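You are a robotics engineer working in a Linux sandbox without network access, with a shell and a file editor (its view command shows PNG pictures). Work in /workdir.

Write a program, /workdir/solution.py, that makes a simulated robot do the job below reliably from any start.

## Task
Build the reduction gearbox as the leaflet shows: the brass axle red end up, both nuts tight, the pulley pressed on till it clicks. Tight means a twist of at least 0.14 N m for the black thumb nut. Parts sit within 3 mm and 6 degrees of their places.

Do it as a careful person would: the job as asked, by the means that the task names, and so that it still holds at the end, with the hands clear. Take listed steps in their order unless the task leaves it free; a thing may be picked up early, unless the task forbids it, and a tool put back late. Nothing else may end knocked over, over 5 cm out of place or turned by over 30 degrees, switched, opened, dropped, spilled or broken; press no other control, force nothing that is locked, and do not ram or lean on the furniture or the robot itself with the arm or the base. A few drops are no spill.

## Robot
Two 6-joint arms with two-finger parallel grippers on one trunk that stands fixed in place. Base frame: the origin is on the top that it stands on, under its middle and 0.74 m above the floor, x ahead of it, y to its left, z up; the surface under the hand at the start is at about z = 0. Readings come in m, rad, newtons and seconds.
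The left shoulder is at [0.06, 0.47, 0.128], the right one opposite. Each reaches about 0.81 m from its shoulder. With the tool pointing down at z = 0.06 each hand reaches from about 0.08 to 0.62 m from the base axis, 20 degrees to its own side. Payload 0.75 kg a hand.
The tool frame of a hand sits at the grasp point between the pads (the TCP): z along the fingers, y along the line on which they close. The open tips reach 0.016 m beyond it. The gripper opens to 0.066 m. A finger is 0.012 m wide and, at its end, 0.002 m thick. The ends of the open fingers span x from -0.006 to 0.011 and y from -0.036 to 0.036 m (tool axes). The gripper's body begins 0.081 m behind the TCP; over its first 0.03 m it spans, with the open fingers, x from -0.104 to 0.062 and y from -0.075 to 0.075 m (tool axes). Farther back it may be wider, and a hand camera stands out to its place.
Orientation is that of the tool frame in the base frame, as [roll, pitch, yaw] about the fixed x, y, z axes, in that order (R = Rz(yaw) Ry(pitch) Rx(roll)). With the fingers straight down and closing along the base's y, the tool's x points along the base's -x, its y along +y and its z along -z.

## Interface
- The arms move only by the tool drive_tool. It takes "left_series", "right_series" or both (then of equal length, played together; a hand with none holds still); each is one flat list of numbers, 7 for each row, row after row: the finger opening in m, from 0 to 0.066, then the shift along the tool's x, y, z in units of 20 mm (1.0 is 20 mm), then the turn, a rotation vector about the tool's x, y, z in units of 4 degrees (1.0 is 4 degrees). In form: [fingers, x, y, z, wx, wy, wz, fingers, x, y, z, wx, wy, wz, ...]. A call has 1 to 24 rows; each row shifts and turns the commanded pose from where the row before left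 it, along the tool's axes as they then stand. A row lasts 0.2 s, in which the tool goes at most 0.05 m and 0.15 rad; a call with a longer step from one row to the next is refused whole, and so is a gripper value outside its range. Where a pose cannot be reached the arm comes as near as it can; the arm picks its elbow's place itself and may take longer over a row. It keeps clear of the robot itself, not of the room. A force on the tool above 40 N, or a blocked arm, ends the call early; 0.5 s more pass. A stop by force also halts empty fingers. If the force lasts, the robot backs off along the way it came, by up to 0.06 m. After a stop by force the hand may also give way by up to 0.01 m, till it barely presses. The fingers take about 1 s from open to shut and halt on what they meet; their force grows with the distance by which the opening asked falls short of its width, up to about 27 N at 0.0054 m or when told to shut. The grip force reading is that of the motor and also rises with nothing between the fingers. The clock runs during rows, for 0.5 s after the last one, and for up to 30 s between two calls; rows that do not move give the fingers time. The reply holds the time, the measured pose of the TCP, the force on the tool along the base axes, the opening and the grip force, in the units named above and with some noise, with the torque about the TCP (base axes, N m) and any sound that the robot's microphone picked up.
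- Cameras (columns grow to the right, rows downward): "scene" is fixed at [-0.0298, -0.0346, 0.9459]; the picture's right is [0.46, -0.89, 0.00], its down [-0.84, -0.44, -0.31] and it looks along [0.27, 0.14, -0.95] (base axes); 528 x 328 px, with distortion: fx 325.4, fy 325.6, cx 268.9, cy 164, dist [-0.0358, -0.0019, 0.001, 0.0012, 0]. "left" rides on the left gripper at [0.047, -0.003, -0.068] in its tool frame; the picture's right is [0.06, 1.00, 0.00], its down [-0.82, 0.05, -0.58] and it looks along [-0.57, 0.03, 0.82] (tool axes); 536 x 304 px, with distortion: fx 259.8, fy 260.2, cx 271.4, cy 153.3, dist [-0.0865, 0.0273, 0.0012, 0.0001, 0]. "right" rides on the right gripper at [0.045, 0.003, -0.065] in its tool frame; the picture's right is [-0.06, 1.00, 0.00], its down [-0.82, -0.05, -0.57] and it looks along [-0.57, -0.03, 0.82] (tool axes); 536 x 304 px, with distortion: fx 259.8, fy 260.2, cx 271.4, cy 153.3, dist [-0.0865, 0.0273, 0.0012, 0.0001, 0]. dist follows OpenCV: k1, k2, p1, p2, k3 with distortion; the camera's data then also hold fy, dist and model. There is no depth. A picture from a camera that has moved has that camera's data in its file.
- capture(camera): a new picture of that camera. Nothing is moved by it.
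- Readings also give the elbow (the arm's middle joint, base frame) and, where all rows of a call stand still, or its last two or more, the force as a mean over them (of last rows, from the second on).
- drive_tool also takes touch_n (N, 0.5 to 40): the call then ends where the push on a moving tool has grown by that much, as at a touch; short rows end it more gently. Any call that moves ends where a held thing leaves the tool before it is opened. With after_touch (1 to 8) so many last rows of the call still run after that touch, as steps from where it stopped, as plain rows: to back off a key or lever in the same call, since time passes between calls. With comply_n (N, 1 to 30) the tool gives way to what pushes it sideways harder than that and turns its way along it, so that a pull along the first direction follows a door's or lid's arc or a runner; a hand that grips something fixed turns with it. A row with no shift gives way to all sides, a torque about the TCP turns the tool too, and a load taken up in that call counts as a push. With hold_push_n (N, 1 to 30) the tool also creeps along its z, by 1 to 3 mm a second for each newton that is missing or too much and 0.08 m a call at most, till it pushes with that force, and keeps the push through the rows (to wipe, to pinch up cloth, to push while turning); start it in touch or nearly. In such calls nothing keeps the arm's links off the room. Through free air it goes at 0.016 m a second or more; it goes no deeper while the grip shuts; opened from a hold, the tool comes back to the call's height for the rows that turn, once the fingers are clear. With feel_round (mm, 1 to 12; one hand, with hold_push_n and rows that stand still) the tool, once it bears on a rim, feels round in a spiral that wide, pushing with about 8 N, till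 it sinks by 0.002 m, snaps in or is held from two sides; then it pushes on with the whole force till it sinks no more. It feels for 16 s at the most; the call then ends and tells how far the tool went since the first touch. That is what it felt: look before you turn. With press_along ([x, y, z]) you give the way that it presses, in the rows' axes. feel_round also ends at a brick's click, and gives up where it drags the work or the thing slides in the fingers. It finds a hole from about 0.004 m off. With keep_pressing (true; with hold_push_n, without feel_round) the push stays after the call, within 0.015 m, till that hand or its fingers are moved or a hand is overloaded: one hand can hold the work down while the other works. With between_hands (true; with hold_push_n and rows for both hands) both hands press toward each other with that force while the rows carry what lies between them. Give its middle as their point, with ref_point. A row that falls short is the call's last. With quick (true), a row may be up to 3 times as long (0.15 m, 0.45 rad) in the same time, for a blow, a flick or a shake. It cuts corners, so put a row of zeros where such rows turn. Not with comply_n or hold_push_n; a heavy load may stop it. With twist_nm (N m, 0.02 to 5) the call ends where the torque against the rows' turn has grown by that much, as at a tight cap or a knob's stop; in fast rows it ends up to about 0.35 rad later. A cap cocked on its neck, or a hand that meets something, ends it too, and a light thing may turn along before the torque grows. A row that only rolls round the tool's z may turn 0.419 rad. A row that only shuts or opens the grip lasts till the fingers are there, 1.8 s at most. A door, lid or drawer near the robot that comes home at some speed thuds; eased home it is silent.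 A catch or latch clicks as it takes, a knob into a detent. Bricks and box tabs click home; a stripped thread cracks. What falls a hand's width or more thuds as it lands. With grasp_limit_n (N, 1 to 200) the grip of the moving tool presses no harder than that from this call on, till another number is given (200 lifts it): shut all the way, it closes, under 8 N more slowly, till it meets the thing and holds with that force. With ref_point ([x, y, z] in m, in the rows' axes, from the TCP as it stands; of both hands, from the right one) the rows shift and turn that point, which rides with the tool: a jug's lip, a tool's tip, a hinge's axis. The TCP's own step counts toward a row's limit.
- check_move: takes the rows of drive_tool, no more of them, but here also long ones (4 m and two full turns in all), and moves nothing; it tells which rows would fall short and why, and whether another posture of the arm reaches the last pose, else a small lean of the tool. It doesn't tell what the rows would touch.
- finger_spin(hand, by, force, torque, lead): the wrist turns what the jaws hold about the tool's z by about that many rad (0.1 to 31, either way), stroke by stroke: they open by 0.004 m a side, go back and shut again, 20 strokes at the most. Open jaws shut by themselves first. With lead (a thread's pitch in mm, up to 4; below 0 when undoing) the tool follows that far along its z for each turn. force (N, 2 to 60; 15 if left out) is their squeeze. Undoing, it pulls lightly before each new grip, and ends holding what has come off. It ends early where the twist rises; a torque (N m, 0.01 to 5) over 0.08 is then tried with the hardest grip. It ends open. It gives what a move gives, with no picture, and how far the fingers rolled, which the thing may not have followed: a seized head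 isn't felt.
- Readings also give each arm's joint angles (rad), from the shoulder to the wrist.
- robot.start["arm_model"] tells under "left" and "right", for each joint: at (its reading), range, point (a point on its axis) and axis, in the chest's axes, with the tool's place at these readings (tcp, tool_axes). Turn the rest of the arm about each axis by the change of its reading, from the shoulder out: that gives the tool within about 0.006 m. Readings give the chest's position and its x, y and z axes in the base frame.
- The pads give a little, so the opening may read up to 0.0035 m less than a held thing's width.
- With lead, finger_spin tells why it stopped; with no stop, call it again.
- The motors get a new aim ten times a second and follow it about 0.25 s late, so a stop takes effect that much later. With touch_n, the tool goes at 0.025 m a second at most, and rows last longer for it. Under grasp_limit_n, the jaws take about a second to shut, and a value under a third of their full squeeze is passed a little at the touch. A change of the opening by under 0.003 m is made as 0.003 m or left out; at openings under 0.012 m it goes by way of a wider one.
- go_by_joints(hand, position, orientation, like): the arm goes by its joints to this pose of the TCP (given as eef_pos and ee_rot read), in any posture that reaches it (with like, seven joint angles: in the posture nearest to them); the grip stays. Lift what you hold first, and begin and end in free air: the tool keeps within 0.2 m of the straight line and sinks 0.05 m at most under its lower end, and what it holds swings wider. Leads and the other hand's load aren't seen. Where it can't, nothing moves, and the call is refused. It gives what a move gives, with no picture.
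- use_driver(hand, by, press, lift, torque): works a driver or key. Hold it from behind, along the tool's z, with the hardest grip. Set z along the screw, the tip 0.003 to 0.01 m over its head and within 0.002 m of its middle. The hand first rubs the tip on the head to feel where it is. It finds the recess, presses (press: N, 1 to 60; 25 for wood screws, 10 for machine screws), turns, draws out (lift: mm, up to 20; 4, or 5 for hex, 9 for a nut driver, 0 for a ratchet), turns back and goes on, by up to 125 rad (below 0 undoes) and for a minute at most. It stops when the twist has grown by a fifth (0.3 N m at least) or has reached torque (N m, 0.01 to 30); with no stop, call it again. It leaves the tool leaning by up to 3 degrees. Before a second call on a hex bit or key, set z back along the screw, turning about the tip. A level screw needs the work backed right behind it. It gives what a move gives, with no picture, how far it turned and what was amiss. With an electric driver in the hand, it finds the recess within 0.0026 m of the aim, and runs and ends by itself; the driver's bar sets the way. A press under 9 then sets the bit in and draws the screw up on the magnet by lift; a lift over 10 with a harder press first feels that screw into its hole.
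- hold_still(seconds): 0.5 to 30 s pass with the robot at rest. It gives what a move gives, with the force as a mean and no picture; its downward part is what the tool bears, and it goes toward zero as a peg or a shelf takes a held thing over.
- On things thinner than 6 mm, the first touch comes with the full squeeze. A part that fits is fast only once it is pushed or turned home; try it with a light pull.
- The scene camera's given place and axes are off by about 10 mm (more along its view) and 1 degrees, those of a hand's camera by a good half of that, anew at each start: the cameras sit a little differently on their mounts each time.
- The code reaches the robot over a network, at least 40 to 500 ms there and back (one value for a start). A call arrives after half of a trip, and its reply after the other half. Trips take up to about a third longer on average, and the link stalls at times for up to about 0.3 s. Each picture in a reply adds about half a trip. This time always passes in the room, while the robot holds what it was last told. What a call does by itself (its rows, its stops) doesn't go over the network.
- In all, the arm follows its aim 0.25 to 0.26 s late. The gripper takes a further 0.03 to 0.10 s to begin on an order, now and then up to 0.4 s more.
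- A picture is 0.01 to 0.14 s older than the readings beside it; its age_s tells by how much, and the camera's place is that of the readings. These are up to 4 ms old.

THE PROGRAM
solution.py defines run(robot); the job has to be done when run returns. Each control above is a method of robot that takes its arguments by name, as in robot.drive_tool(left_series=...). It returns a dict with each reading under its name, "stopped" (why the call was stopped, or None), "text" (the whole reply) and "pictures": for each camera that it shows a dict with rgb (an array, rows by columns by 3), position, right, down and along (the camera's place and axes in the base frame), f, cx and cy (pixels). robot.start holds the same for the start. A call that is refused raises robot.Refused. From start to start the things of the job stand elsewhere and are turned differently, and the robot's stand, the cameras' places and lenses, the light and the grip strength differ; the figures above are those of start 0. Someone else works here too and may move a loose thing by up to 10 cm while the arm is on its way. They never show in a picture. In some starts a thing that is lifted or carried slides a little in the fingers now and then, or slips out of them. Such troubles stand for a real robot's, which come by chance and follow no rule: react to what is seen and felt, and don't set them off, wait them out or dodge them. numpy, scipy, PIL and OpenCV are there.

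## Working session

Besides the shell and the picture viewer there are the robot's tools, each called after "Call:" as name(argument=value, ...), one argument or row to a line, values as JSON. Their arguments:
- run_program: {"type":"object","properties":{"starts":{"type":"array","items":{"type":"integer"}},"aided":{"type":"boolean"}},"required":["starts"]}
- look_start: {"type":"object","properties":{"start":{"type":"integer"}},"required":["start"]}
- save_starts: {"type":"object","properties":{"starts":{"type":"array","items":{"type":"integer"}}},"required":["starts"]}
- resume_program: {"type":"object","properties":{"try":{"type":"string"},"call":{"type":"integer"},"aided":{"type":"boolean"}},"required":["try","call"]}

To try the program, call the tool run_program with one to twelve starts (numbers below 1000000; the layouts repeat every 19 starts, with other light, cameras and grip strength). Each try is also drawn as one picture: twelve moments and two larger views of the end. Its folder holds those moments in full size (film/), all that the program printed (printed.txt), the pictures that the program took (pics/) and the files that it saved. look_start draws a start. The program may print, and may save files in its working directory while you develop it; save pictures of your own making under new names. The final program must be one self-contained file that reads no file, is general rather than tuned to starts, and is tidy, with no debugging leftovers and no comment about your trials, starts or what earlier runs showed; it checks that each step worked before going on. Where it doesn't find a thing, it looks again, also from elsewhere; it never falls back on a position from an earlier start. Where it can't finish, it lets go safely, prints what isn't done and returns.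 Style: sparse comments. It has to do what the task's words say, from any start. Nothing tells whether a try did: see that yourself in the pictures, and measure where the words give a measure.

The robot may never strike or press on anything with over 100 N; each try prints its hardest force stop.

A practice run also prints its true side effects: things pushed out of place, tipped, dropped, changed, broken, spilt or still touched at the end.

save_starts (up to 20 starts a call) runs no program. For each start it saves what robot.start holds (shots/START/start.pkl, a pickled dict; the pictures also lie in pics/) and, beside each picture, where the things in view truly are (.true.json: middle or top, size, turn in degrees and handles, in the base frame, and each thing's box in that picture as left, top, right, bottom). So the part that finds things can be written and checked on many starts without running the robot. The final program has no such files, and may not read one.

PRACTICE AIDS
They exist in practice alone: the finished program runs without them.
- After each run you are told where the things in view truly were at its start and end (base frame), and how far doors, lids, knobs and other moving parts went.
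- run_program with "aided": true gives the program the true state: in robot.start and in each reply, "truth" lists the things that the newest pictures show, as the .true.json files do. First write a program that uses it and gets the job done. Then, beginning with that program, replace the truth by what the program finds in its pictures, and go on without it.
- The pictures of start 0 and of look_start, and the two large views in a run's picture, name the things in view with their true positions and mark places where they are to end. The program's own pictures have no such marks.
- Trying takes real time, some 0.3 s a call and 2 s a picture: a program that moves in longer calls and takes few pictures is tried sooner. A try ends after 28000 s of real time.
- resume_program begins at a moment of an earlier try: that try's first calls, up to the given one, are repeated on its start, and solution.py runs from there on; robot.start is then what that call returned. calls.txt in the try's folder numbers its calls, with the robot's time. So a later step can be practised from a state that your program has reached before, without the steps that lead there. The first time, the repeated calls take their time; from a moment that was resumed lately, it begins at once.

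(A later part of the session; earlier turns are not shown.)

```bash
cd /workdir && cat src/f_world.py
```

```text
# ---------------------------------------------------------------- the table

# Survey poses round a shoulder: radius, degrees toward the other arm, degrees of lean.
SURVEY = [(150, -10, -18), (205, 35, -27), (205, 80, -27), (300, 85, -10), (300, 57, -10), (300, 28, -10),
          (300, 0, -10), (420, 15, 0), (450, 35, 0), (500, 52, 5), (470, 68, 0)]
LOOSE = {'rack': 1, 'green gear': 1, 'yellow gear': 1, 'pulley': 1, 'white gear': 1, 'thumb nut': 2, 'short collar': 1,
         'long collar': 1, 'motor': 1}
REST_HEIGHT, BED_HEIGHT = 12., 22.
ON_TABLE = spread_of(4, 4, 0.1, 0.1, 0.1, 4)


def own_axes(spread, pose, axes=np.eye(4)):
    """A twist's covariance, given along axes, in the frame of pose."""
    A = adjoint(inv(pose) @ axes)
    return A @ spread @ A.T


def level(pose, floor):
    return flat(*pose[:2, 3], heading(pose), floor)


def apart(a, b):
    return norm(a[:2, 3] - b[:2, 3])


def sight(view, shape, floor=0., doubt=1., others=(), most=3):
    """Likely places of a shape in a picture, the best first, as (merit, fit).

    doubt tells how many times worse than a calibrated one the camera's pose is known.
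    """
    found = []
    proposals = view.proposals(shape, floor, view.eye + 200 * view.camera[:3, 2], 300, most, others)
    if shape.radius > 40 and len(shape.paint) == 1:
        proposals += [(colour, pose @ flat(0, 0, pi)) for colour, pose in proposals]
    for colour, pose in proposals:
        if view.outline(shape, pose, others)[1] < (0.7 if shape.round else 0.35):
            continue
        spread = ON_TABLE + own_axes(spread_of(1.5, 1.5, 1.5, 0.3, 0.3, 0.3), pose, view.camera) * doubt ** 2
        fit = view.match(shape, pose, (5, 5, 0), spread, others)
        if shape.radius > 40:
            fit = view.fit(shape, pose, spread, others, fit.pose, (8, 6, 4, 3, 2, 1.5) if doubt > 2 else (3, 2, 1.5))
        if fit.seen > (0.8 if shape.round else 0.4):
            found.append((fit.support * min(1., 0.5 + 0.7 * colour), fit))
    return sorted(found, key=lambda pair: -pair[0])


def gather(views, kind, floor, doubt, least, taken=()):
    """Groups the sightings of a kind by place. Gives (thing, sightings), the best attested first."""
    groups, tolerance = [], 10 * doubt
    found = [(merit, view, fit) for view in views for merit, fit in sight(view, SHAPES[kind], floor, doubt)]
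    for merit, view, fit in sorted(found, key=lambda item: -item[0]):
        pose = level(fit.pose, floor)
        if merit < least or any(thing.covers(pose) for thing in taken):
            continue
        for group in groups:
            thing = group[1]
            if apart(thing.pose, pose) < tolerance and (thing.shape.round or abs(heading(inv(pose) @ thing.pose)) < 0.3):
                break
        else:
            group = [0., Thing(kind, pose), []]
            groups.append(group)
        group[0] += (merit - least + 0.05) * fit.seen
        group[2].append((view, group[1], fit))
    return [group[1:] for group in sorted(groups, key=lambda group: -group[0])]


# ---------------------------------------------------------------- planning

TIP = 18.
TRUNK = Shape(cores=[(0, 52, 0, 110), (0, 18, 0, 900)])
ARM_FOOT = Shape(cores=[(0, 95, 0, 20), (0, 55, 0, 170)])
REST = Shape(blocks=[(62, 13, 0, REST_HEIGHT)])


def finger_section(z):
    """A finger's back, front and thickness at these places along the tool."""
    return (np.interp(z, [-70, -45, -20, TIP], values)
            for values in ([-30, -24, -15, -4], [30, 27, 16, 10], [40, 33, 20, 2]))


@lru_cache(None)
def hand_points(gap):
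    """Points on the fingers, and on the gripper's body with its camera."""
    levels = np.arange(TIP, -70, -6.)
    back, front, thick = finger_section(levels)
    fingers = np.vstack([np.c_[back + (front - back) * u, side * (gap / 2 + thick * v), levels] for side in (-1, 1)
                         for u, v in ((0, 0), (1, 0), (0, .5), (1, .5), (0, 1), (.5, 1), (1, 1))])
    wide = 42 + gap / 2
    body = np.vstack([grid(np.linspace(-104, 62, 12), [-25, 0, 25], [-81, -111, -150]),
                      grid([-30, 0, 30], np.linspace(-wide, wide, 9), [-81, -111]),
                      grid([64], [-21, 0, 21], [-56]), grid([80], [-21, 21], [-75])])
    return fingers, body


def hand_distances(points, gap):
    """How near points in the tool's frame come to the fingers, and to the gripper's body."""
    x, y, z = points[:, 0], abs(points[:, 1]), points[:, 2]
    back, front, thick = finger_section(z)
    fingers = np.max([back - x, x - front, gap / 2 - y, y - gap / 2 - thick, z - TIP], 0)
    body = np.min([np.max([abs(x - middle) - length, y - width, z - end], 0) for middle, length, width, end
                   in ((-21, 83, 25, -81), (0, 30, 42 + gap / 2, -81), (55, 10, 21, -56))], 0)
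    return fingers.min(), body.min()


class Room:
    """What is known of the things round the robot."""

    def __init__(self, arms):
        self.things, self.mishaps = [], []
        self.fixtures = [(TRUNK, np.eye(4))] + [(ARM_FOOT, flat(*arm.shoulder[:2])) for arm in arms]
        self.leaflet, self.wall = 1000, max(arm.shoulder[1] for arm in arms) + 25

    def furnish(self, bridge):
        """The bridge's rest, the leaflet behind it and the wall on the left keep their places to one another."""
        self.fixtures.append((REST, level(bridge.pose, 0)))
        self.leaflet, self.wall = bridge.pose[0, 3] + 145, max(self.wall, bridge.pose[1, 3] + 545)

    def all(self, kind):
        return [thing for thing in self.things if thing.kind == kind]

    def known(self, *but):
        return [thing for thing in self.things if thing not in but and not thing.lost]

    def near(self, thing):
        return [other for other in self.known(thing) if apart(other.pose, thing.pose) < 160 + other.shape.radius]

    def clearance(self, points, but=(), fixtures_only=False):
        centre = points.mean(0)
        spread = norm(points - centre, axis=1).max() + 40
        solids = self.fixtures + [(thing.shape, thing.pose) for thing in self.known(*but) if not fixtures_only]
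        return min([40.] + [shape.distance(apply(inv(pose), points)).min() for shape, pose in solids
                            if norm(pose[:2, 3] - centre[:2]) < spread + shape.radius
                            and points[:, 2].min() < pose[2, 3] + shape.height + 40])

    def strain(self, arm, T):
        """How awkward a pose is for the arm's joints; infinite where it is out of reach."""
        q = arm.joints(T)
        if q[2] < 0.5 or q[2] > 2.7 or abs(q[3]) > 1.2 or q[4] < 0.4 or (np.minimum(q - arm.low, arm.high - q) < 0.1).any():
            return np.inf
        return ((max(0, 1.15 - q[2]) / 0.35) ** 2 + 0.4 * q[3] ** 2 + 0.03 * q[5] ** 2 + max(0, q[4] - 1.9) * 5
                + arm.cramped(T))

    def margins(self, arm, T, gap, but):
        """The room that is left to the fingers, the gripper's body, the forearm, the elbow and before the leaflet."""
        fingers, body = (apply(T, points) for points in hand_points(gap))
        corners = np.vstack([apply(thing.pose, thing.shape.points) for thing in self.known(*but)] + [np.zeros(3)])
        near_fingers, near_body = hand_distances(apply(inv(T), corners), gap)
        joints, points = arm.chain(arm.joints(T))[2], np.vstack([fingers, body])
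        return np.array([min(self.clearance(fingers, but), near_fingers) - 1,
                         min(self.clearance(body, but), near_body, body[:, 2].min()) - 4,
                         self.clearance(np.linspace(joints[2], joints[3], 12), but, True) - 36, self.wall - joints[2, 1],
                         (self.leaflet + 0.45 * points[:, 2] - points[:, 0])[points[:, 2] < 280].min(initial=999)])

    def risk(self, arm, T, gap, but=()):
        """How near the hand comes to things; infinite where it would touch."""
        margins = self.margins(arm, T, gap, but)
        if margins.min() < 0:
            return np.inf
        return (1 - margins[[0, 1, 4]] / [8, 25, 80]).clip(0) ** 2 @ [3, 3, 28]

    def best_pose(self, arm, poses, gap, but=(), rises=(0.,)):
        """The cheapest of (cost, pose) pairs that the arm reaches freely, also when raised by rises.

        A pose like one at which something went wrong costs more.
        """
        poses = [(cost + 2 * sum(apart(T, M) < 30 and np.trace(T[:3, :3].T @ M[:3, :3]) > 2.95 for M in self.mishaps), T)
                 for cost, T in poses]
        rated = [(cost + max(self.strain(arm, shift(0, 0, rise) @ T) for rise in (rises[0], rises[-1])), T)
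                 for cost, T in poses]
        best = np.inf, None
        for cost, T in sorted(rated, key=lambda pair: pair[0]):
            if cost >= best[0]:
                break
            cost += max(self.risk(arm, shift(0, 0, rise) @ T, gap, but) for rise in rises)
            if cost < best[0] and (cost := cost + arm.squeeze(T)) < best[0]:
                best = cost, T
        return best
```

```bash
cd /workdir && sed -n 330,680p src/g_job.py
```

```text
class Handler(Scout):
    """Takes parts up, watches them in the fingers and lays them down."""

    def __init__(self, robot):
        super().__init__(robot)
        self.taken = self.hold_spread = self.hold_support = None
        self.patience = AWKWARD

    def grasps(self, arm, part, pose, lean):
        """The best (cost, pose) of the tool round a part; steeply leaning fingers point to a lying part's foot."""
        yaws = YAWS if part.shape.round else heading(pose) + np.array([0, pi])
        if part.lying and abs(lean) > STEEP:
            yaws = [heading(pose) + pi * (lean > 0)]
        poses = [(0., grasp_pose(part.form, pose, yaw, lean)) for yaw in yaws]
        return self.room.best_pose(arm, poses, opening(part), [part], (0, 15, CRUISE - pose[2, 3]))

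    def puts(self, part, hold, arm, goal, rise, spins=YAWS):
        """The best (cost, pose) of the tool that sets a part at goal, when it is held like that."""
        poses = [(0., goal @ flat(0, 0, spin) @ inv(hold)) for spin in (spins if SHAPES[part.kind].round else [0])]
        return self.room.best_pose(arm, poses, opening(part), [part], (0, 15, rise))

    def delivers(self, part, hold, arm, step):
        return self.puts(part, hold, arm, self.bed.pose @ shift(step.x, 0, step.low), step.mouth - step.low + 45)

    def plan(self, part, pose, step=None):
        """The best (cost, arm, tool's pose, part's pose) to take a part, so that it can go to the place of a step.

        A lying axle is taken slantwise and goes straight to its bush; other lying parts are stood up first.
        """
        leans = {lean: (lean / 14) ** 2 + 0.3 * (lean < 0) for lean in (0, 8, -8, 16, -16, 24, -24, 32, -32)}
        if part.lying:
            leans = {35: 0, -35: 1.5, 40: 1.5, -30: 3} if step else {0: 5, 12: 6, -12: 6}
        elif part.upturned:
            leans, step = {-40: 0, -35: 1.5, 40: 3, 35: 4}, None
        elif step and step.kind == 'thumb nut':
            leans = {0: 0}
        elif 'axle' in part.kind:
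            leans = {8: 0, 16: 0.7, 0: 1, 24: 2, 32: 4, -12: 12}
        poses = [pose, pose @ flat(0, 0, pi)] if part.lying and part.kind in TWO_WAY else [pose]
        best = np.inf, None, None, None
        for (lean, cost), arm, pose in itertools.product(leans.items(), self.arms, poses):
            cost += 0.1 * (arm is not self.arm)
            if cost < best[0]:
                taking, T = self.grasps(arm, part, pose, radians(lean))
                cost += taking
                if cost < best[0] and step and (not part.lying or 'axle' in part.kind):
                    cost += self.delivers(part, inv(T) @ pose @ part.shape.rest, arm, step)[0]
                if cost < best[0]:
                    best = cost, arm, T, pose
        return best

    def fetch(self, step):
        """Takes up the part for a step; one that no hand can bring there is taken to be passed on."""
        parts = self.room.all(step.kind)
        for part in parts:
            if part.lost:
                self.find(part)
        parts = [part for part in parts if part.form != part.kind] or parts
        plans = [(*self.plan(part, part.pose, step), part) for part in parts]
        if min(plan[0] for plan in plans) > self.patience:
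            plans += [(*self.plan(part, part.pose), part) for part in parts if part.lying or 'axle' not in part.kind]
        cost, arm, T, pose, part = min(plans, key=lambda plan: plan[0])
        if T is None:
            part.lost = True
            raise Trouble(f'the {step.kind} is out of reach')
        trace('=== plan', step, part.form, cost, arm.side, 'lean', np.degrees(attitude(T)[1]), arm.joints(T))  # dev
        part.pose = pose
        self.use(arm)
        self.pick(part, T)

    def pick(self, part, T):
        arm, grip, floor = self.arm, GRIPS[part.form], part.pose[2, 3]
        (yaw, lean), others = attitude(T), self.room.near(part)
        backed = T @ shift(0, 0, -max(50, (CRUISE + TIP - T[2, 3]) / cos(lean)))
        self.travel(min(backed, self.raised(T), key=lambda pose: self.hazard(arm.joints(pose))))
        for rise in (None, part.shape.height - grip.tips + 10, 5, 0):
            if rise is not None:
                if arm.grip == OPEN:
                    arm.fingers(opening(part))
                if not part.shape.round:
                    yaw += wrap(heading(part.pose) - yaw, pi)
                self.settle(shift(0, 0, rise) @ grasp_pose(part.form, part.pose, yaw, lean), 3 if rise else 1)
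            view = self.look()
            reach = 6 if rise is None or rise > 5 else 2.5
            fit = view.match(part.shape, part.pose, (reach, reach, 0), self.doubt(view, part.pose, 1.5), others)
            trace('sees', part.form, fit.support, fit.seen, untwist(inv(part.pose) @ fit.pose) * [1, 1, 1, 57, 57, 57], 'in tool', (inv(view.tool) @ fit.pose)[:3, 3], 'true', true_of(part.kind, fit.pose), view=view, fits=[(part.shape, fit.pose, others)])  # dev
            if fit.support < (0.42 if 'gear' in part.kind else 0.18 if part.lying and 'axle' in part.kind else 0.33):
                part.lost = True
                raise Trouble(f'the {part.kind} is not where it was')
            part.pose = level(fit.pose, floor)
            if rise != 0 and not part.upturned and view.shows_underside(part.kind, fit.pose @ part.shape.rest):
                part.become(part.form if part.lying else 'upturned ' + part.kind, part.pose @ flat(0, 0, pi))
                raise Trouble(f'the {part.kind} is the wrong way round')
        arm.fingers(0, grasp_limit_n=200)
        trace('shut', arm.gap, arm.reply[arm.side + '_grip_force'], arm.force)  # dev
        hold = inv(view.tool) @ fit.pose
        if part.lying and abs(lean) > STEEP:
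            hold = hold @ part.shape.rest
            part.become(part.kind, view.tool @ hold)
        self.take(part, hold)
        self.move(shift(0, 0, 34) @ arm.pose(), 8)
        self.see_load(self.look())
        if 'axle' not in part.kind and abs(lean) < STEEP and (self.askew() or self.slid() > 2.5):
            self.set_down(level(part.pose, floor) @ inv(self.hold), floor)
            raise Trouble(f'the {part.kind} slid in the fingers')

    def take(self, part, hold):
        """Notes a new load, which the pads have centred and squared."""
        axis = hold[:3, 0 if part.lying else 2]
        hold = frame(rot(*np.cross(axis, axis * [1, 0, 1])) @ hold[:3, :3], hold[:3, 3] * [1, 0, 1])
        self.load, self.hold, self.taken, self.hold_support = part, hold, hold, 1.
        self.hold_spread = own_axes(spread_of(0.6, 0.25, 0.6, 0.4, 1.5, 1), hold, frame(p=hold[:3, 3])) \
            + spread_of(0, 0, 0, 0, 0, 5 if part.shape.round else 0.1)
        self.check_grip()

    def holds(self):
        return -4.5 < self.arm.gap - GRIPS[self.load.form].width < 2.5

    def check_grip(self):
        if not self.holds():
            raise Trouble(f'the {self.load.kind} is not in the fingers')

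    def slid(self):
        return (self.hold - self.taken)[2, 3]

    def askew(self):
        most = radians(10 if self.load.shape.round else 25)
        return abs(slant(self.hold) - slant(self.taken)) > most or self.hold_support < 0.33

    def see_load(self, view):
        """Measures how the part sits in the fingers, where it may have slid down or tilted."""
        self.check_grip()
        shape, holds = self.load.shape, [self.hold, self.taken][:1 + (self.hold is not self.taken)]
        fits = [view.match(shape, view.tool @ hold, (1, 1, 0), self.hold_spread) for hold in holds]
        fit = fits[-1] if fits[-1].support > fits[0].support + 0.03 else fits[0]
        if fit.support < max(0.45, 0.88 * self.hold_support):
            least, axes = fit.support + 0.1, flat(0, 0, attitude(view.tool)[0])
            for tilt in np.radians([0, -8, 8, -16, 16, -24, 24, -32, 32]):
                pose = shift(0, 0, -4) @ view.tool @ tilted(self.hold, tilt, (2, 0, TIP - 7))
                pose = view.search(shape, pose, (2, 0, 6), 1., axes=axes)
                other = view.match(shape, pose, (0.5, 0.5, 0.5), self.hold_spread * 3)
                if other.support > least:
                    fit, least = other, other.support + 0.02
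        self.hold_support = fit.support
        trace('held', view.gap, fit.support, fit.seen, 'moved', (inv(view.tool) @ fit.pose - self.hold)[:3, 3], 'up', np.degrees((inv(view.tool) @ fit.pose)[:2, 2]), 'est', fit.pose[:3, 3], 'true', true_of(self.load.kind, fit.pose), view=view, fits=[(self.load.shape, fit.pose, [])])  # dev
        if fit.support > 0.4:
            self.hold = inv(view.tool) @ fit.pose
        self.load.pose = view.tool @ self.hold

    def free_spots(self, part):
        """Places where a part can wait, the handiest first."""
        if part.kind == 'bridge plate':
            yield level(part.home, REST_HEIGHT)
        reach = part.shape.radius + 24
        patch = grid(*[np.linspace(-reach, reach, 9)] * 2, [3])
        patch = patch[norm(patch, axis=1) < reach + 1]
        handy = (part.pose[:2, 3] + 3 * np.array([250, 0])) / 4
        for x, y in sorted(grid(range(140, 411, 30), range(-180, 391, 30)), key=lambda spot: norm(spot - handy)):
            if self.room.clearance(patch + [x, y, 0], [part]) > 3:
                yield flat(x, y, heading(self.bed.pose))

    def lay_down(self, step):
        """Sets the load down where a hand can take it from to its place, and tells whether there was such a spot.

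        A part that is held slantwise is let go a little short of upright, and rocks onto its foot.
        """
        arm, part, best = self.arm, self.load, (np.inf, None, 0)
        if part.upturned:
            return self.tip_over()
        angle = 0 if part.lying else slant(self.hold)
        hold = tilted(self.hold, np.clip(angle, -0.66, 0.66) - angle, self.hold[:3, 3])
        for spot in itertools.islice(self.free_spots(part), 25):
            for pose in (spot @ flat(0, 0, turn) for turn in (YAWS[::3] if part.lying else [0])):
                cost, T = self.puts(part, hold, arm, pose, CRUISE, [0] if part.lying else YAWS)
                if cost < best[0]:
                    cost += min(self.plan(part, pose, step)[0], 50)
                    best = min(best, (cost, T, spot[2, 3]), key=lambda option: option[0])
            if best[0] < 4:
                break
        trace('=== lay down', part.form, best[0], None if best[1] is None else best[1][:3, 3])  # dev
        if best[1] is None:
            return False
        self.patience += 4
        self.set_down(*best[1:])
        return True

    def tip_over(self):
        """Sets an upturned load on its rim. A gear cannot stand so; it is turned on till it topples onto its foot."""
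        part, best = self.load, (np.inf, None)
        topples = 'gear' in part.kind
        lean = slant(self.hold) + np.copysign(radians(112 if topples else 85), -slant(self.hold))
        for spot in itertools.islice(self.free_spots(part), 40):
            poses = [frame(R, spot[:3, 3] - R @ self.hold[:3, 3]) for R in (tool_down(yaw, lean) for yaw in YAWS)]
            poses = [(0., self.lowered(T, 0)) for T in poses]
            best = min(best, self.room.best_pose(self.arm, poses, opening(part), [part], (0, 15, CRUISE)),
                       key=lambda option: option[0])
            if best[0] < 4:
                break
        trace('=== tip over', part.form, np.degrees(lean), best[0], None if best[1] is None else (best[1][:3, 3], self.arm.joints(best[1])))  # dev
        if best[1] is None:
            return False
        pose = best[1] @ self.hold
        self.set_down(best[1], 0)
        middle = apply(pose, [0, 0, part.shape.height / 2])
        part.become(part.kind if topples else 'lying ' + part.kind, flat(*middle[:2], atan2(-pose[1, 2], -pose[0, 2])))
        part.lost = topples
        return True

    def lowered(self, T, floor):
        """T at the height where the load rests on floor, or the gripper's body is just clear of it."""
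        load = apply(T @ self.hold, self.load.shape.points)[:, 2].min()
        fingers, body = (apply(T, points)[:, 2].min() for points in hand_points(round(opening(self.load))))
        return shift(0, 0, -min(load - floor, fingers, body - 10)) @ T

    def set_down(self, T, floor):
        part = self.load
        self.travel(self.raised(T, floor + 14))
        self.see_load(self.look())
        self.arm.go(shift(0, 0, -2) @ self.lowered(T, floor), 4, learn=False)
        trace('set down', (self.arm.pose() @ self.hold)[:3, 3], self.arm.force)  # dev
        part.pose = level(self.arm.pose() @ self.hold, floor)
        self.let_go(opening(part), 40)

    def let_go(self, gap, rise):
        self.load = None
        self.arm.ease()
        self.arm.fingers(gap)
        self.move(shift(0, 0, rise) @ self.arm.pose(), 10)
        self.arm.fingers(OPEN)


# ---------------------------------------------------------------- the assembly

THREAD = 6.
TIGHT = 0.215
HARDEST_PUSH = 30.


class Job(Handler):
    """Fits the parts to the bed. A part that has been let go on its place is placed, till it is seen to be home."""

    def __init__(self, robot):
        super().__init__(robot)
        self.placed, self.felt_home = None, False
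        self.done = self.turned = 0

    def see_bed(self, view, spread, reach):
        bed, others = self.bed, [part for part in (self.load, self.placed) if part]
        fit = view.match(bed.shape, bed.pose, (1, 1, 0), spread, others)
        if reach:
            other = view.match(bed.shape, bed.pose, (reach, reach, 0), spread, others)
            fit = other if other.support > fit.support + 0.05 else fit
        if reach and fit.support < 0.55 and fit.seen > 0.3:
            other = view.match(bed.shape, view.hunt(bed.shape, bed.pose, 30, others), (3, 3, 0), spread, others)
            fit = other if other.support > max(0.55, fit.support + 0.1) and other.seen > 0.3 else fit
        trace('bed', fit.support, fit.seen, untwist(inv(bed.pose) @ fit.pose) * [1, 1, 1, 57, 57, 57], 'at', fit.pose[:3, 3], 'true', true_of('bed', fit.pose), view=view, fits=[(bed.shape, fit.pose, others)])  # dev
        if fit.support < 0.4 or fit.seen < 0.12:
            return fit._replace(spread=spread)
        bed.pose = fit.pose
        return fit

    def watch_bed(self, step):
        """Makes sure where the bed is, by looks at the whole of it."""
        bed = self.bed
        for attempt in range(4):
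            if attempt == 2:
                self.find(bed)
            bed.pose = level(bed.pose, 0)
            yaws = heading(bed.pose) + pi / 2 + attempt % 2 * 0.6 + YAWS[::2]
            view = self.look_at(apply(bed.pose, [step.x / 2, 0, BED_HEIGHT]), 150, yaws, aheads=(-10,))
            if view and self.see_bed(view, self.doubt(view, bed.pose, 2), 7).support > 0.55:
                bed.pose = level(bed.pose, 0)
                return
        raise Trouble('the bed is not seen well')

    def over(self, step, z, T, aside=(0, 0), turn=0.):
        """The tool's pose, turned about like T, that holds the load upright over its place."""
        goal = self.bed.pose @ shift(step.x + aside[0], aside[1], z)
        if self.load.shape.round:
            turn += heading(inv(goal) @ T @ self.hold)
        return goal @ flat(0, 0, turn) @ inv(self.hold)

    def foot(self, step):
        """Where the load's foot is, from its place on the bed's underside."""
        return (inv(self.bed.pose) @ self.arm.pose() @ self.hold)[:3, 3] - [step.x, 0, 0]

    def beside_post(self, step, T, way):
        """A pose of the held bridge from which one of the posts is in view."""
        poses = [self.over(step, step.mouth + 20, T, way * np.array(aside))
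                 for aside in ((75, 40), (75, -40), (55, 45), (55, -45), (25, 45), (25, -45), (0, 45))]
        return min(poses, key=lambda pose: self.hazard(self.arm.joints(pose)) + max(6, self.room.strain(self.arm, pose)))

    def approach(self, step, T, watched):
        """Comes down to the mouth from look to look. The bridge would hide the bed, so it comes from the sides."""
        spread = None
        for station, z in enumerate((max(100, step.mouth + 35), step.mouth + 16, step.mouth + 6)):
            goal = self.over(step, z, T)
            if station < 2 and not self.load.shape.round:
                goal = self.beside_post(step, T, 1 - 2 * station)
            if spread is None:
                self.travel(goal)
            else:
                self.move(goal, 12)
            view = self.look()
            self.see_load(view)
            if spread is None:
                fit = self.see_bed(view, self.doubt(view, self.bed.pose, 2) * (0.25 if watched else 1), 3 if watched else 7)
            else:
                fit = self.see_bed(view, spread + own_axes(self.arm.wobble(view.q), self.bed.pose) * 0.3, 0)
            if spread is None and not watched and (fit.support < 0.55 or fit.seen < 0.2):
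                self.watch_bed(step)
                return self.approach(step, T, True)
            if fit.support < 0.33 < fit.seen:
                raise Trouble('the bed is not seen where it was')
            spread = fit.spread

    def hover(self, step, T, aside):
        """Holds the load just above the mouth, and well over the spot."""
        for _ in range(4):
            foot = self.foot(step)
            clear = 2 < foot[2] - step.mouth < 9
            trace('hover', aside, foot - [0, 0, step.mouth])  # dev
            if clear and norm(foot[:2] - aside) < 0.4:
                break
            goal = self.over(step, foot[2] if clear else step.mouth + 6, T, aside if foot[2] > step.mouth + 2 else foot)
            self.follow([self.arm.finely(goal, self.hold[:3, 3])], learn=clear)

    def bear(self, step, T, aside, z, force, wiggle=0.):
        """Lets the load bear down toward height z, while it circles and turns a little."""
        turn = wiggle * (0.08 if self.load.shape.round else 0.008)
        round_trip = [(0, 0, 0), (1, 0, 1), (0, 1, -1), (-1, 0, 1), (0, -1, -1), (1, 0, 0), (0, 0, 0)]
        poses = [self.over(step, z, T, aside + wiggle * np.array(xy), turn * way)
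                 for *xy, way in (np.repeat(round_trip, 2, 0) if wiggle else round_trip[:1])]
        self.arm.press(poses, self.hold[:3, 3], force)
        trace('  bear', force, wiggle, 'to', z, self.foot(step), self.arm.force, sounds(self.arm))  # dev
        self.check_grip()

    def sink(self, step, T, aside, goal, wiggles):
        """Lets the load sink to a height. Where it halts, each (force, size) of wiggles is tried."""
        while (z := self.foot(step)[2]) > goal:
            for force, size in [(4, 0), *wiggles]:
                self.bear(step, T, aside, min(z - 2.5, step.mouth - 1), force, size)
                if self.foot(step)[2] < max(z - 1, goal):
                    break
            else:
                return False
        return True

    def enter(self, step, T, sweep):
```

```bash
cd /workdir && sed -n 680,1005p src/g_job.py
```

```text
    def enter(self, step, T, sweep):
        """Tries the likeliest spots one after the other, till the load sinks into the mouth or takes the thread."""
        spots = grid(*[np.arange(-3, 3.1, 0.25)] * 2)
        gaps = norm(spots[:, None] - spots, axis=2)
        belief = (1 + (spots ** 2).sum(1) / 1.5) ** -2.5
        bite, wiggles = 3.5, [(4, 0.8)] if sweep else [(5, 1), (9, 1.5)]
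        if not self.load.shape.round:
            bite, wiggles = 8.5, [(5, 1), (6, 1.5), (7, 2)]
        for attempt in range(8):
            aside = spots[((gaps < 0.9) @ belief).argmax()]
            if attempt:
                self.move(self.over(step, step.mouth + 7, T, self.foot(step)), 4)
                self.see_load(self.look())
            self.hover(step, T, aside)
            if self.sink(step, T, aside, step.mouth - bite, wiggles) and not sweep:
                return (aside + self.foot(step)[:2]) / 2
            if sweep and self.start_thread(step, T, sweep):
                return aside
            belief *= 1 - 0.85 * np.exp(-(norm(spots - aside, axis=1) / 1.1) ** 4)
        raise Trouble(f'the {step.kind} did not go in')

    def lower(self, step, T, aside):
        """Leads the load down to where it is let go."""
        self.sink(step, T, aside, step.low + 1.5, [(5, 1), (7, 1.5), (9, 2), (12, 2)])
        z = self.foot(step)[2]
        if z > step.mouth - min(8, (step.mouth - step.low) / 2):
            raise Trouble(f'the {step.kind} did not go down')
        if step.low == step.seat and z > step.seat:
            self.bear(step, T, aside, z - 2, 4)

    def press_on(self, step, T, aside):
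        """Presses the held pulley harder and harder, till it clicks."""
        self.sink(step, T, aside, step.seat + 3, [(5, 1), (7, 1.5)])
        for force in range(8, 50, 4):
            z = self.foot(step)[2]
            if self.clicked() or z < step.seat - 3.5 or self.arm.force[2] > HARDEST_PUSH:
                return
            self.bear(step, T, aside, max(step.seat, z - 1), force)

    def clicked(self):
        return 'snap' in self.arm.heard or 'click' in self.arm.heard

    def push(self, step, height):
        """Pushes the placed part home with the fingertips, and feels whether it is there."""
        part, top = self.placed, step.seat + self.placed.shape.height
        point, gap = np.array([6.5, 0, TIP + 0.5]), 0 if step.kind == 'motor' or 'axle' in step.kind else 9
        yaws = YAWS if part.shape.round else heading(self.bed.pose) + np.array([0, pi])

        def at(z, R):
            return frame(R, apply(self.bed.pose, [step.x, 0, z]) - R @ point)

        def tips():
            return apply(inv(self.bed.pose) @ arm.pose(), point)[2]

        poses = [(lean / 10, at(top + 1, tool_down(yaw, radians(lean)))) for yaw in yaws for lean in (0, 10, 20, 30)]
        _, T, arm = min(((*self.room.best_pose(arm, poses, gap + 3, [part], (0, 60)), arm) for arm in self.arms),
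                        key=lambda option: option[0] + 3 * (option[2] is not self.arm))
        self.felt_home = False
        if T is None:
            return
        self.use(arm)
        R, hover = T[:3, :3], max(top + height, step.mouth) + 7
        self.travel(at(hover + 25, R))
        self.see_bed(view := self.look(), self.doubt(view, self.bed.pose, 1.5), 3)
        arm.fingers(gap + 6 * bool(gap))
        self.settle(at(hover, R), 1)
        self.settle(at(top + height + 6, R), 1)
        arm.fingers(gap)
        for force in (4, 8, 12, 18, 24, *range(28, 50 * (step.kind == 'pulley'), 4)):
            before = np.inf
            while top - 4 < tips() < before - 0.8:
                before = tips()
                arm.press([at(max(top - 1, before - 2.5), R)], point, force)
                trace('push', force, apply(inv(self.bed.pose) @ arm.pose(), point) - [step.x, 0, top], arm.force, sounds(arm))  # dev
            felt = tips() - top
            self.felt_home = self.clicked() if step.kind == 'pulley' else -3 < felt < 1.5 and force > 4
            if self.felt_home or felt < -4 or arm.force[2] > HARDEST_PUSH:
                break
        self.move(at(top + max(felt, 0) + 5, R), 5)
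        self.let_go(gap + 6, hover - top + 20)

    # ------------------------------------------------------------ the nuts

    def roll_span(self, step):
        """The tool's pose over a tight nut, at the start of the last joint's widest free span, and that span."""
        arm = self.arm
        q = arm.joints(frame(tool_down(0), apply(self.bed.pose, [step.x, 0, step.seat + 3.5 + TIP])))

        def free(angle):
            return self.room.risk(arm, arm.pose(np.r_[q[:5], angle]), 34, [self.load, self.placed]) < 10

        spans = [list(angles) for clear, angles in itertools.groupby(np.arange(-2.9, 2.95, 0.1), free) if clear]
        span = max(spans, key=len, default=[])
        trace('span', span[:1], span[-1:])  # dev
        if len(span) < 6:
            raise Trouble('there is no room to turn the nut')
        return arm.pose(np.r_[q[:5], span[0]]), span[0], span[-1]

    def start_thread(self, step, T, sweep):
        """Turns the nut on the stud's tip, and tries with a light pull whether the thread has taken it."""
        arm, point, start = self.arm, self.hold[:3, 3], self.foot(step)
        turns = np.linspace(0, sweep, int(sweep / 0.12) + 2)
        arm.press([self.over(step, start[2] - 1, T, start, -turn) for turn in turns], point, 3)
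        turned = self.foot(step)
        trace('turned', turned, arm.force)  # dev
        for _ in range(2):
            arm.press([self.over(step, self.foot(step)[2] + 1, T, turned, -sweep)], point, -4)
            trace('pull', self.foot(step), arm.force)  # dev
        arm.ease()
        return self.foot(step)[2] < turned[2] + 1.8

    def straddle_nut(self, step, low, seated):
        """Turns the open fingers back and centres them on the nut; for the last twist, their pads' middle."""
        arm, nut = self.arm, self.placed
        stopped = arm.reply['stopped']
        arm.fingers(32)
        if stopped:
            arm.go(shift(0, 0, 12) @ arm.pose(), 5, learn=False)
            arm.sync()
        arm.roll(low - arm.q[5])
        nut.pose[2, 3] = self.bed.pose[2, 3] + step.seat + (0 if seated else max(0, THREAD - self.turned / (2 * pi)))
        for _ in range(3):
            view = self.look()
            fit = view.match(nut.shape, nut.pose, (4, 4, 0), spread_of(2, 2, 1, 0.5, 0.5, 5))
            trace('nut', self.turned, fit.support, (inv(view.tool) @ fit.pose)[:3, 3], fit.pose[:3, 3] - nut.pose[:3, 3], 'true', true_of('thumb nut', fit.pose), view=view, fits=[(nut.shape, fit.pose, [])])  # dev
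            if fit.support < 0.4:
                raise Trouble('the nut is not seen on its stud')
            nut.pose = level(fit.pose, (nut.pose[2, 3] + fit.pose[2, 3]) / 2)
            T = frame(tool_down(attitude(arm.pose())[0]), nut.pose[:3, 3] + (3.2 + TIP) * UP) @ shift(-2 * seated, 0, 0)
            miss = norm(T[:3, 3] - arm.pose()[:3, 3])
            if miss > 1.3:
                self.settle(T, 1.3)
            if miss < 5:
                break

    def tighten(self, step, low, high):
        """Runs the nut down with a light grip, seats it slowly with a hard one, and twists it tight twice over."""
        arm, seated, met, firm, torque = self.arm, False, False, 0, TIGHT
        for _ in range(int(45 / (high - low)) + 10):
            self.straddle_nut(step, low, seated)
            free = 0 if met else min(high - low, (THREAD - 0.7) * 2 * pi - self.turned)
            arm.fingers(0, grasp_limit_n=9 if free > 0.5 else 200)
            before = arm.q[5]
            if seated:
                arm.roll(0.35, 0.025, twist_nm=torque)
            elif free > 0.5:
                arm.roll(free, twist_nm=0.08)
            else:
                arm.roll(high - low, 0.07, twist_nm=0.1)
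            self.turned += max(0, arm.q[5] - before)
            stopped = 'torque' in (arm.reply['stopped'] or '') and arm.gap > 15
            firm += seated and stopped
            torque -= 0.015 * (seated and not stopped and torque > 0.19)
            seated, met = stopped, met or stopped
            trace('stroke', arm.q[5] - before, seated, firm, arm.gap, arm.force, arm.reply[arm.side + '_moment'], sounds(arm))  # dev
            if firm == 2:
                self.felt_home = True
                self.let_go(31, 40)
                return arm.sync()
        raise Trouble('the nut did not get tight')

    # ------------------------------------------------------------ the steps

    def way_down(self, step):
        """The best (cost, tool's pose, foot's height) to let the load go at its place."""
        options = [(*self.delivers(self.load, self.hold, self.arm, step._replace(low=low)), low)
                   for low in (step.low, step.low + 4, step.low + 8) if low == step.low or low < step.mouth - 7]
        return min(options, key=lambda option: option[0] + option[2])

    def deliver(self, step, wary):
        """Brings the load to its place and lets it go there, or lays it down to be taken anew."""
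        arm, part = self.arm, self.load
        stands, slantwise = 'axle' not in step.kind, abs(slant(self.hold)) > radians(42)
        if part.form != part.kind or stands and slantwise:
            if not self.lay_down(step):
                raise Trouble(f'there is no place to lay the {part.kind} down')
            return
        if stands and (self.askew() or self.way_down(step)[0] > self.patience + 4) and self.lay_down(step):
            return
        watched = wary or slantwise or not part.shape.round
        if watched:
            self.watch_bed(step)
        self.bed.pose = level(self.bed.pose, 0)
        cost, T, low = self.way_down(step)
        trace('=== deliver', cost, low, None if T is None else arm.joints(T))  # dev
        if T is None:
            raise Trouble(f'the place of the {step.kind} is out of reach')
        sweep = 0
        if step.kind == 'thumb nut':
            T, first, last = self.roll_span(step)
            sweep = min(2.5, last - first)
        self.approach(step, T, watched)
        if stands and self.askew() and self.lay_down(step):
            return
        arm.heard = ''
        aside = self.enter(step, T, sweep)
        if sweep:
            self.place(step, False)
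            self.turned = sweep
            return self.tighten(step, first, last)
        if step.kind == 'pulley':
            self.press_on(step, T, aside)
        else:
            self.lower(step._replace(low=low), T, aside)
        self.place(step, self.clicked() if step.kind == 'pulley' else self.foot(step)[2] < step.seat + 2)
        self.let_go(GRIPS[step.kind].width + 9, step.mouth - step.seat + 25)

    def place(self, step, felt_home):
        self.load.pose = self.bed.pose @ shift(step.x, 0, step.seat)
        self.load, self.placed, self.felt_home, self.turned = None, self.load, felt_home, 0

    def inspect(self, step):
        """How far above its seat the placed part is seen, from the side."""
        part, bed, span = self.placed, self.bed, step.mouth - step.seat
        support, height = 0, 0
        for turn in (0, 0.7, -0.7):
            bed.pose = level(bed.pose, 0)
            point = apply(bed.pose, [step.x, 0, step.seat + part.shape.height])
            yaws = heading(bed.pose) + pi / 2 + turn + YAWS[::2]
            view = self.look_at(point, max(70, 125 - point[2]), yaws, 15, (-35,))
            if not view:
                continue
            part.pose = bed.pose @ shift(step.x, 0, step.seat)
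            if self.see_bed(view, self.doubt(view, bed.pose, 2), 4).support < 0.4:
                self.watch_bed(step)
                continue
            seat, spread = bed.pose @ shift(step.x, 0, step.seat), spread_of(0.5, 0.5, 1.5, 1, 1, 5 if part.shape.round else 0.3)
            fit = view.match(part.shape, seat, (0.5, 0.5, 1), spread, [bed])
            higher = view.search(part.shape, seat @ shift(0, 0, span / 2 + 2), (0, 0, span / 2), 1., [bed])
            higher = view.match(part.shape, higher, (0.5, 0.5, 1), spread, [bed])
            trace('inspect', step.kind, fit.support, fit.seen, (inv(seat) @ fit.pose)[:3, 3], 'or', higher.support, (inv(seat) @ higher.pose)[:3, 3], 'true', true_of(step.kind, seat), view=view, fits=[(part.shape, fit.pose, [bed])])  # dev
            fit = higher if higher.support > fit.support + 0.08 else fit
            support, height = max((support, height), (fit.support, (inv(seat) @ fit.pose)[2, 3]))
            if support > 0.55:
                break
        if support < 0.4:
            part.pose, part.lost, self.placed = level(part.pose, 0), True, None
            raise Trouble(f'the {step.kind} is not on its place')
        return max(height, 0)

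    def finish(self, step):
        """Makes sure that the placed part is home; one that will not go there is left to be taken up again."""
        part, height = self.placed, self.inspect(step)
        if step.kind == 'thumb nut':
            if height > 2.5 or not self.felt_home:
                T, first, last = self.roll_span(step)
                self.travel(shift(0, 0, 25) @ T)
                self.tighten(step, first, last)
                if self.inspect(step) > 3:
                    raise Trouble('the nut sticks above its seat')
        elif height > 2 or not self.felt_home:
            self.push(step, height)
            height = 0 if self.felt_home else self.inspect(step)
            if height > 2.5:
                part.pose, self.placed = level(part.pose, self.bed.pose[2, 3] + step.seat + height), None
                raise Trouble(f'the {step.kind} sticks above its seat')
        if step.kind == 'pulley' and not self.felt_home:
            raise Trouble('the pulley did not click')
        self.room.things.remove(part)
        self.bed.shape, self.placed = self.bed.shape.carrying(part.shape, step.x, step.seat), None

    def recover(self, step):
        """Brings the hand up into free air. A part that has left it may be on its place, or is to be looked for."""
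        arm, part = self.arm, self.load
        if part and not self.holds():
            foot = self.foot(step)
            if norm(foot[:2]) < 5 and foot[2] < step.mouth + 15:
                self.place(step, False)
            else:
                self.load, part.pose, part.lost = None, level(arm.pose() @ self.hold, 0), True
        if not self.load:
            arm.fingers(min(OPEN, max(arm.gap + 8, 14)))
        arm.go(self.raised(shift(0, 0, 10 * (arm.pose()[2, 3] < 180)) @ arm.pose()), 10, learn=False)
        arm.sync()
        if not self.load:
            arm.fingers(OPEN)

    def do(self, step):
        troubled, self.patience, self.room.mishaps = False, AWKWARD, []
        for attempt in range(14):
            checkpoint(self, 'step')  # dev
            try:
                if troubled:
                    self.recover(step)
                    checkpoint(self, 'recovered')  # dev
                wary, troubled = troubled and bool(self.load), False
                if not self.load and not self.placed:
                    self.fetch(step)
                if self.load:
                    self.deliver(step, wary)
                if self.placed:
                    return self.finish(step)
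            except (Trouble, self.robot.Refused) as trouble:
                print(f'{step.kind}: {trouble}')
                trace('TROUBLE', trouble, sounds(self.arm))  # dev
                self.room.mishaps.append(self.arm.pose())
                troubled = True
        raise Impasse(f'the {step.kind} could not be fitted')

    def build(self):
        for step in STEPS[self.done:]:
            self.do(step)
            self.done += 1

    def withdraw(self):
        """Lays down what the hand still holds, and takes it away from the work."""
        step = STEPS[min(self.done, len(STEPS) - 1)]
        for _ in range(3):
            try:
                self.recover(step)
                if self.load:
                    self.lay_down(step)
                return self.park()
            except (Trouble, self.robot.Refused) as trouble:
                print(trouble)


def run(robot):
    job = Job(robot)
    try:
        job.survey()
        job.build()
        print('The gearbox is built.')
    except (Impasse, Trouble, robot.Refused) as trouble:
        print(f'Stopped, as {trouble}. Not fitted:', ', '.join(step.kind for step in STEPS[job.done:]))
    job.withdraw()
```

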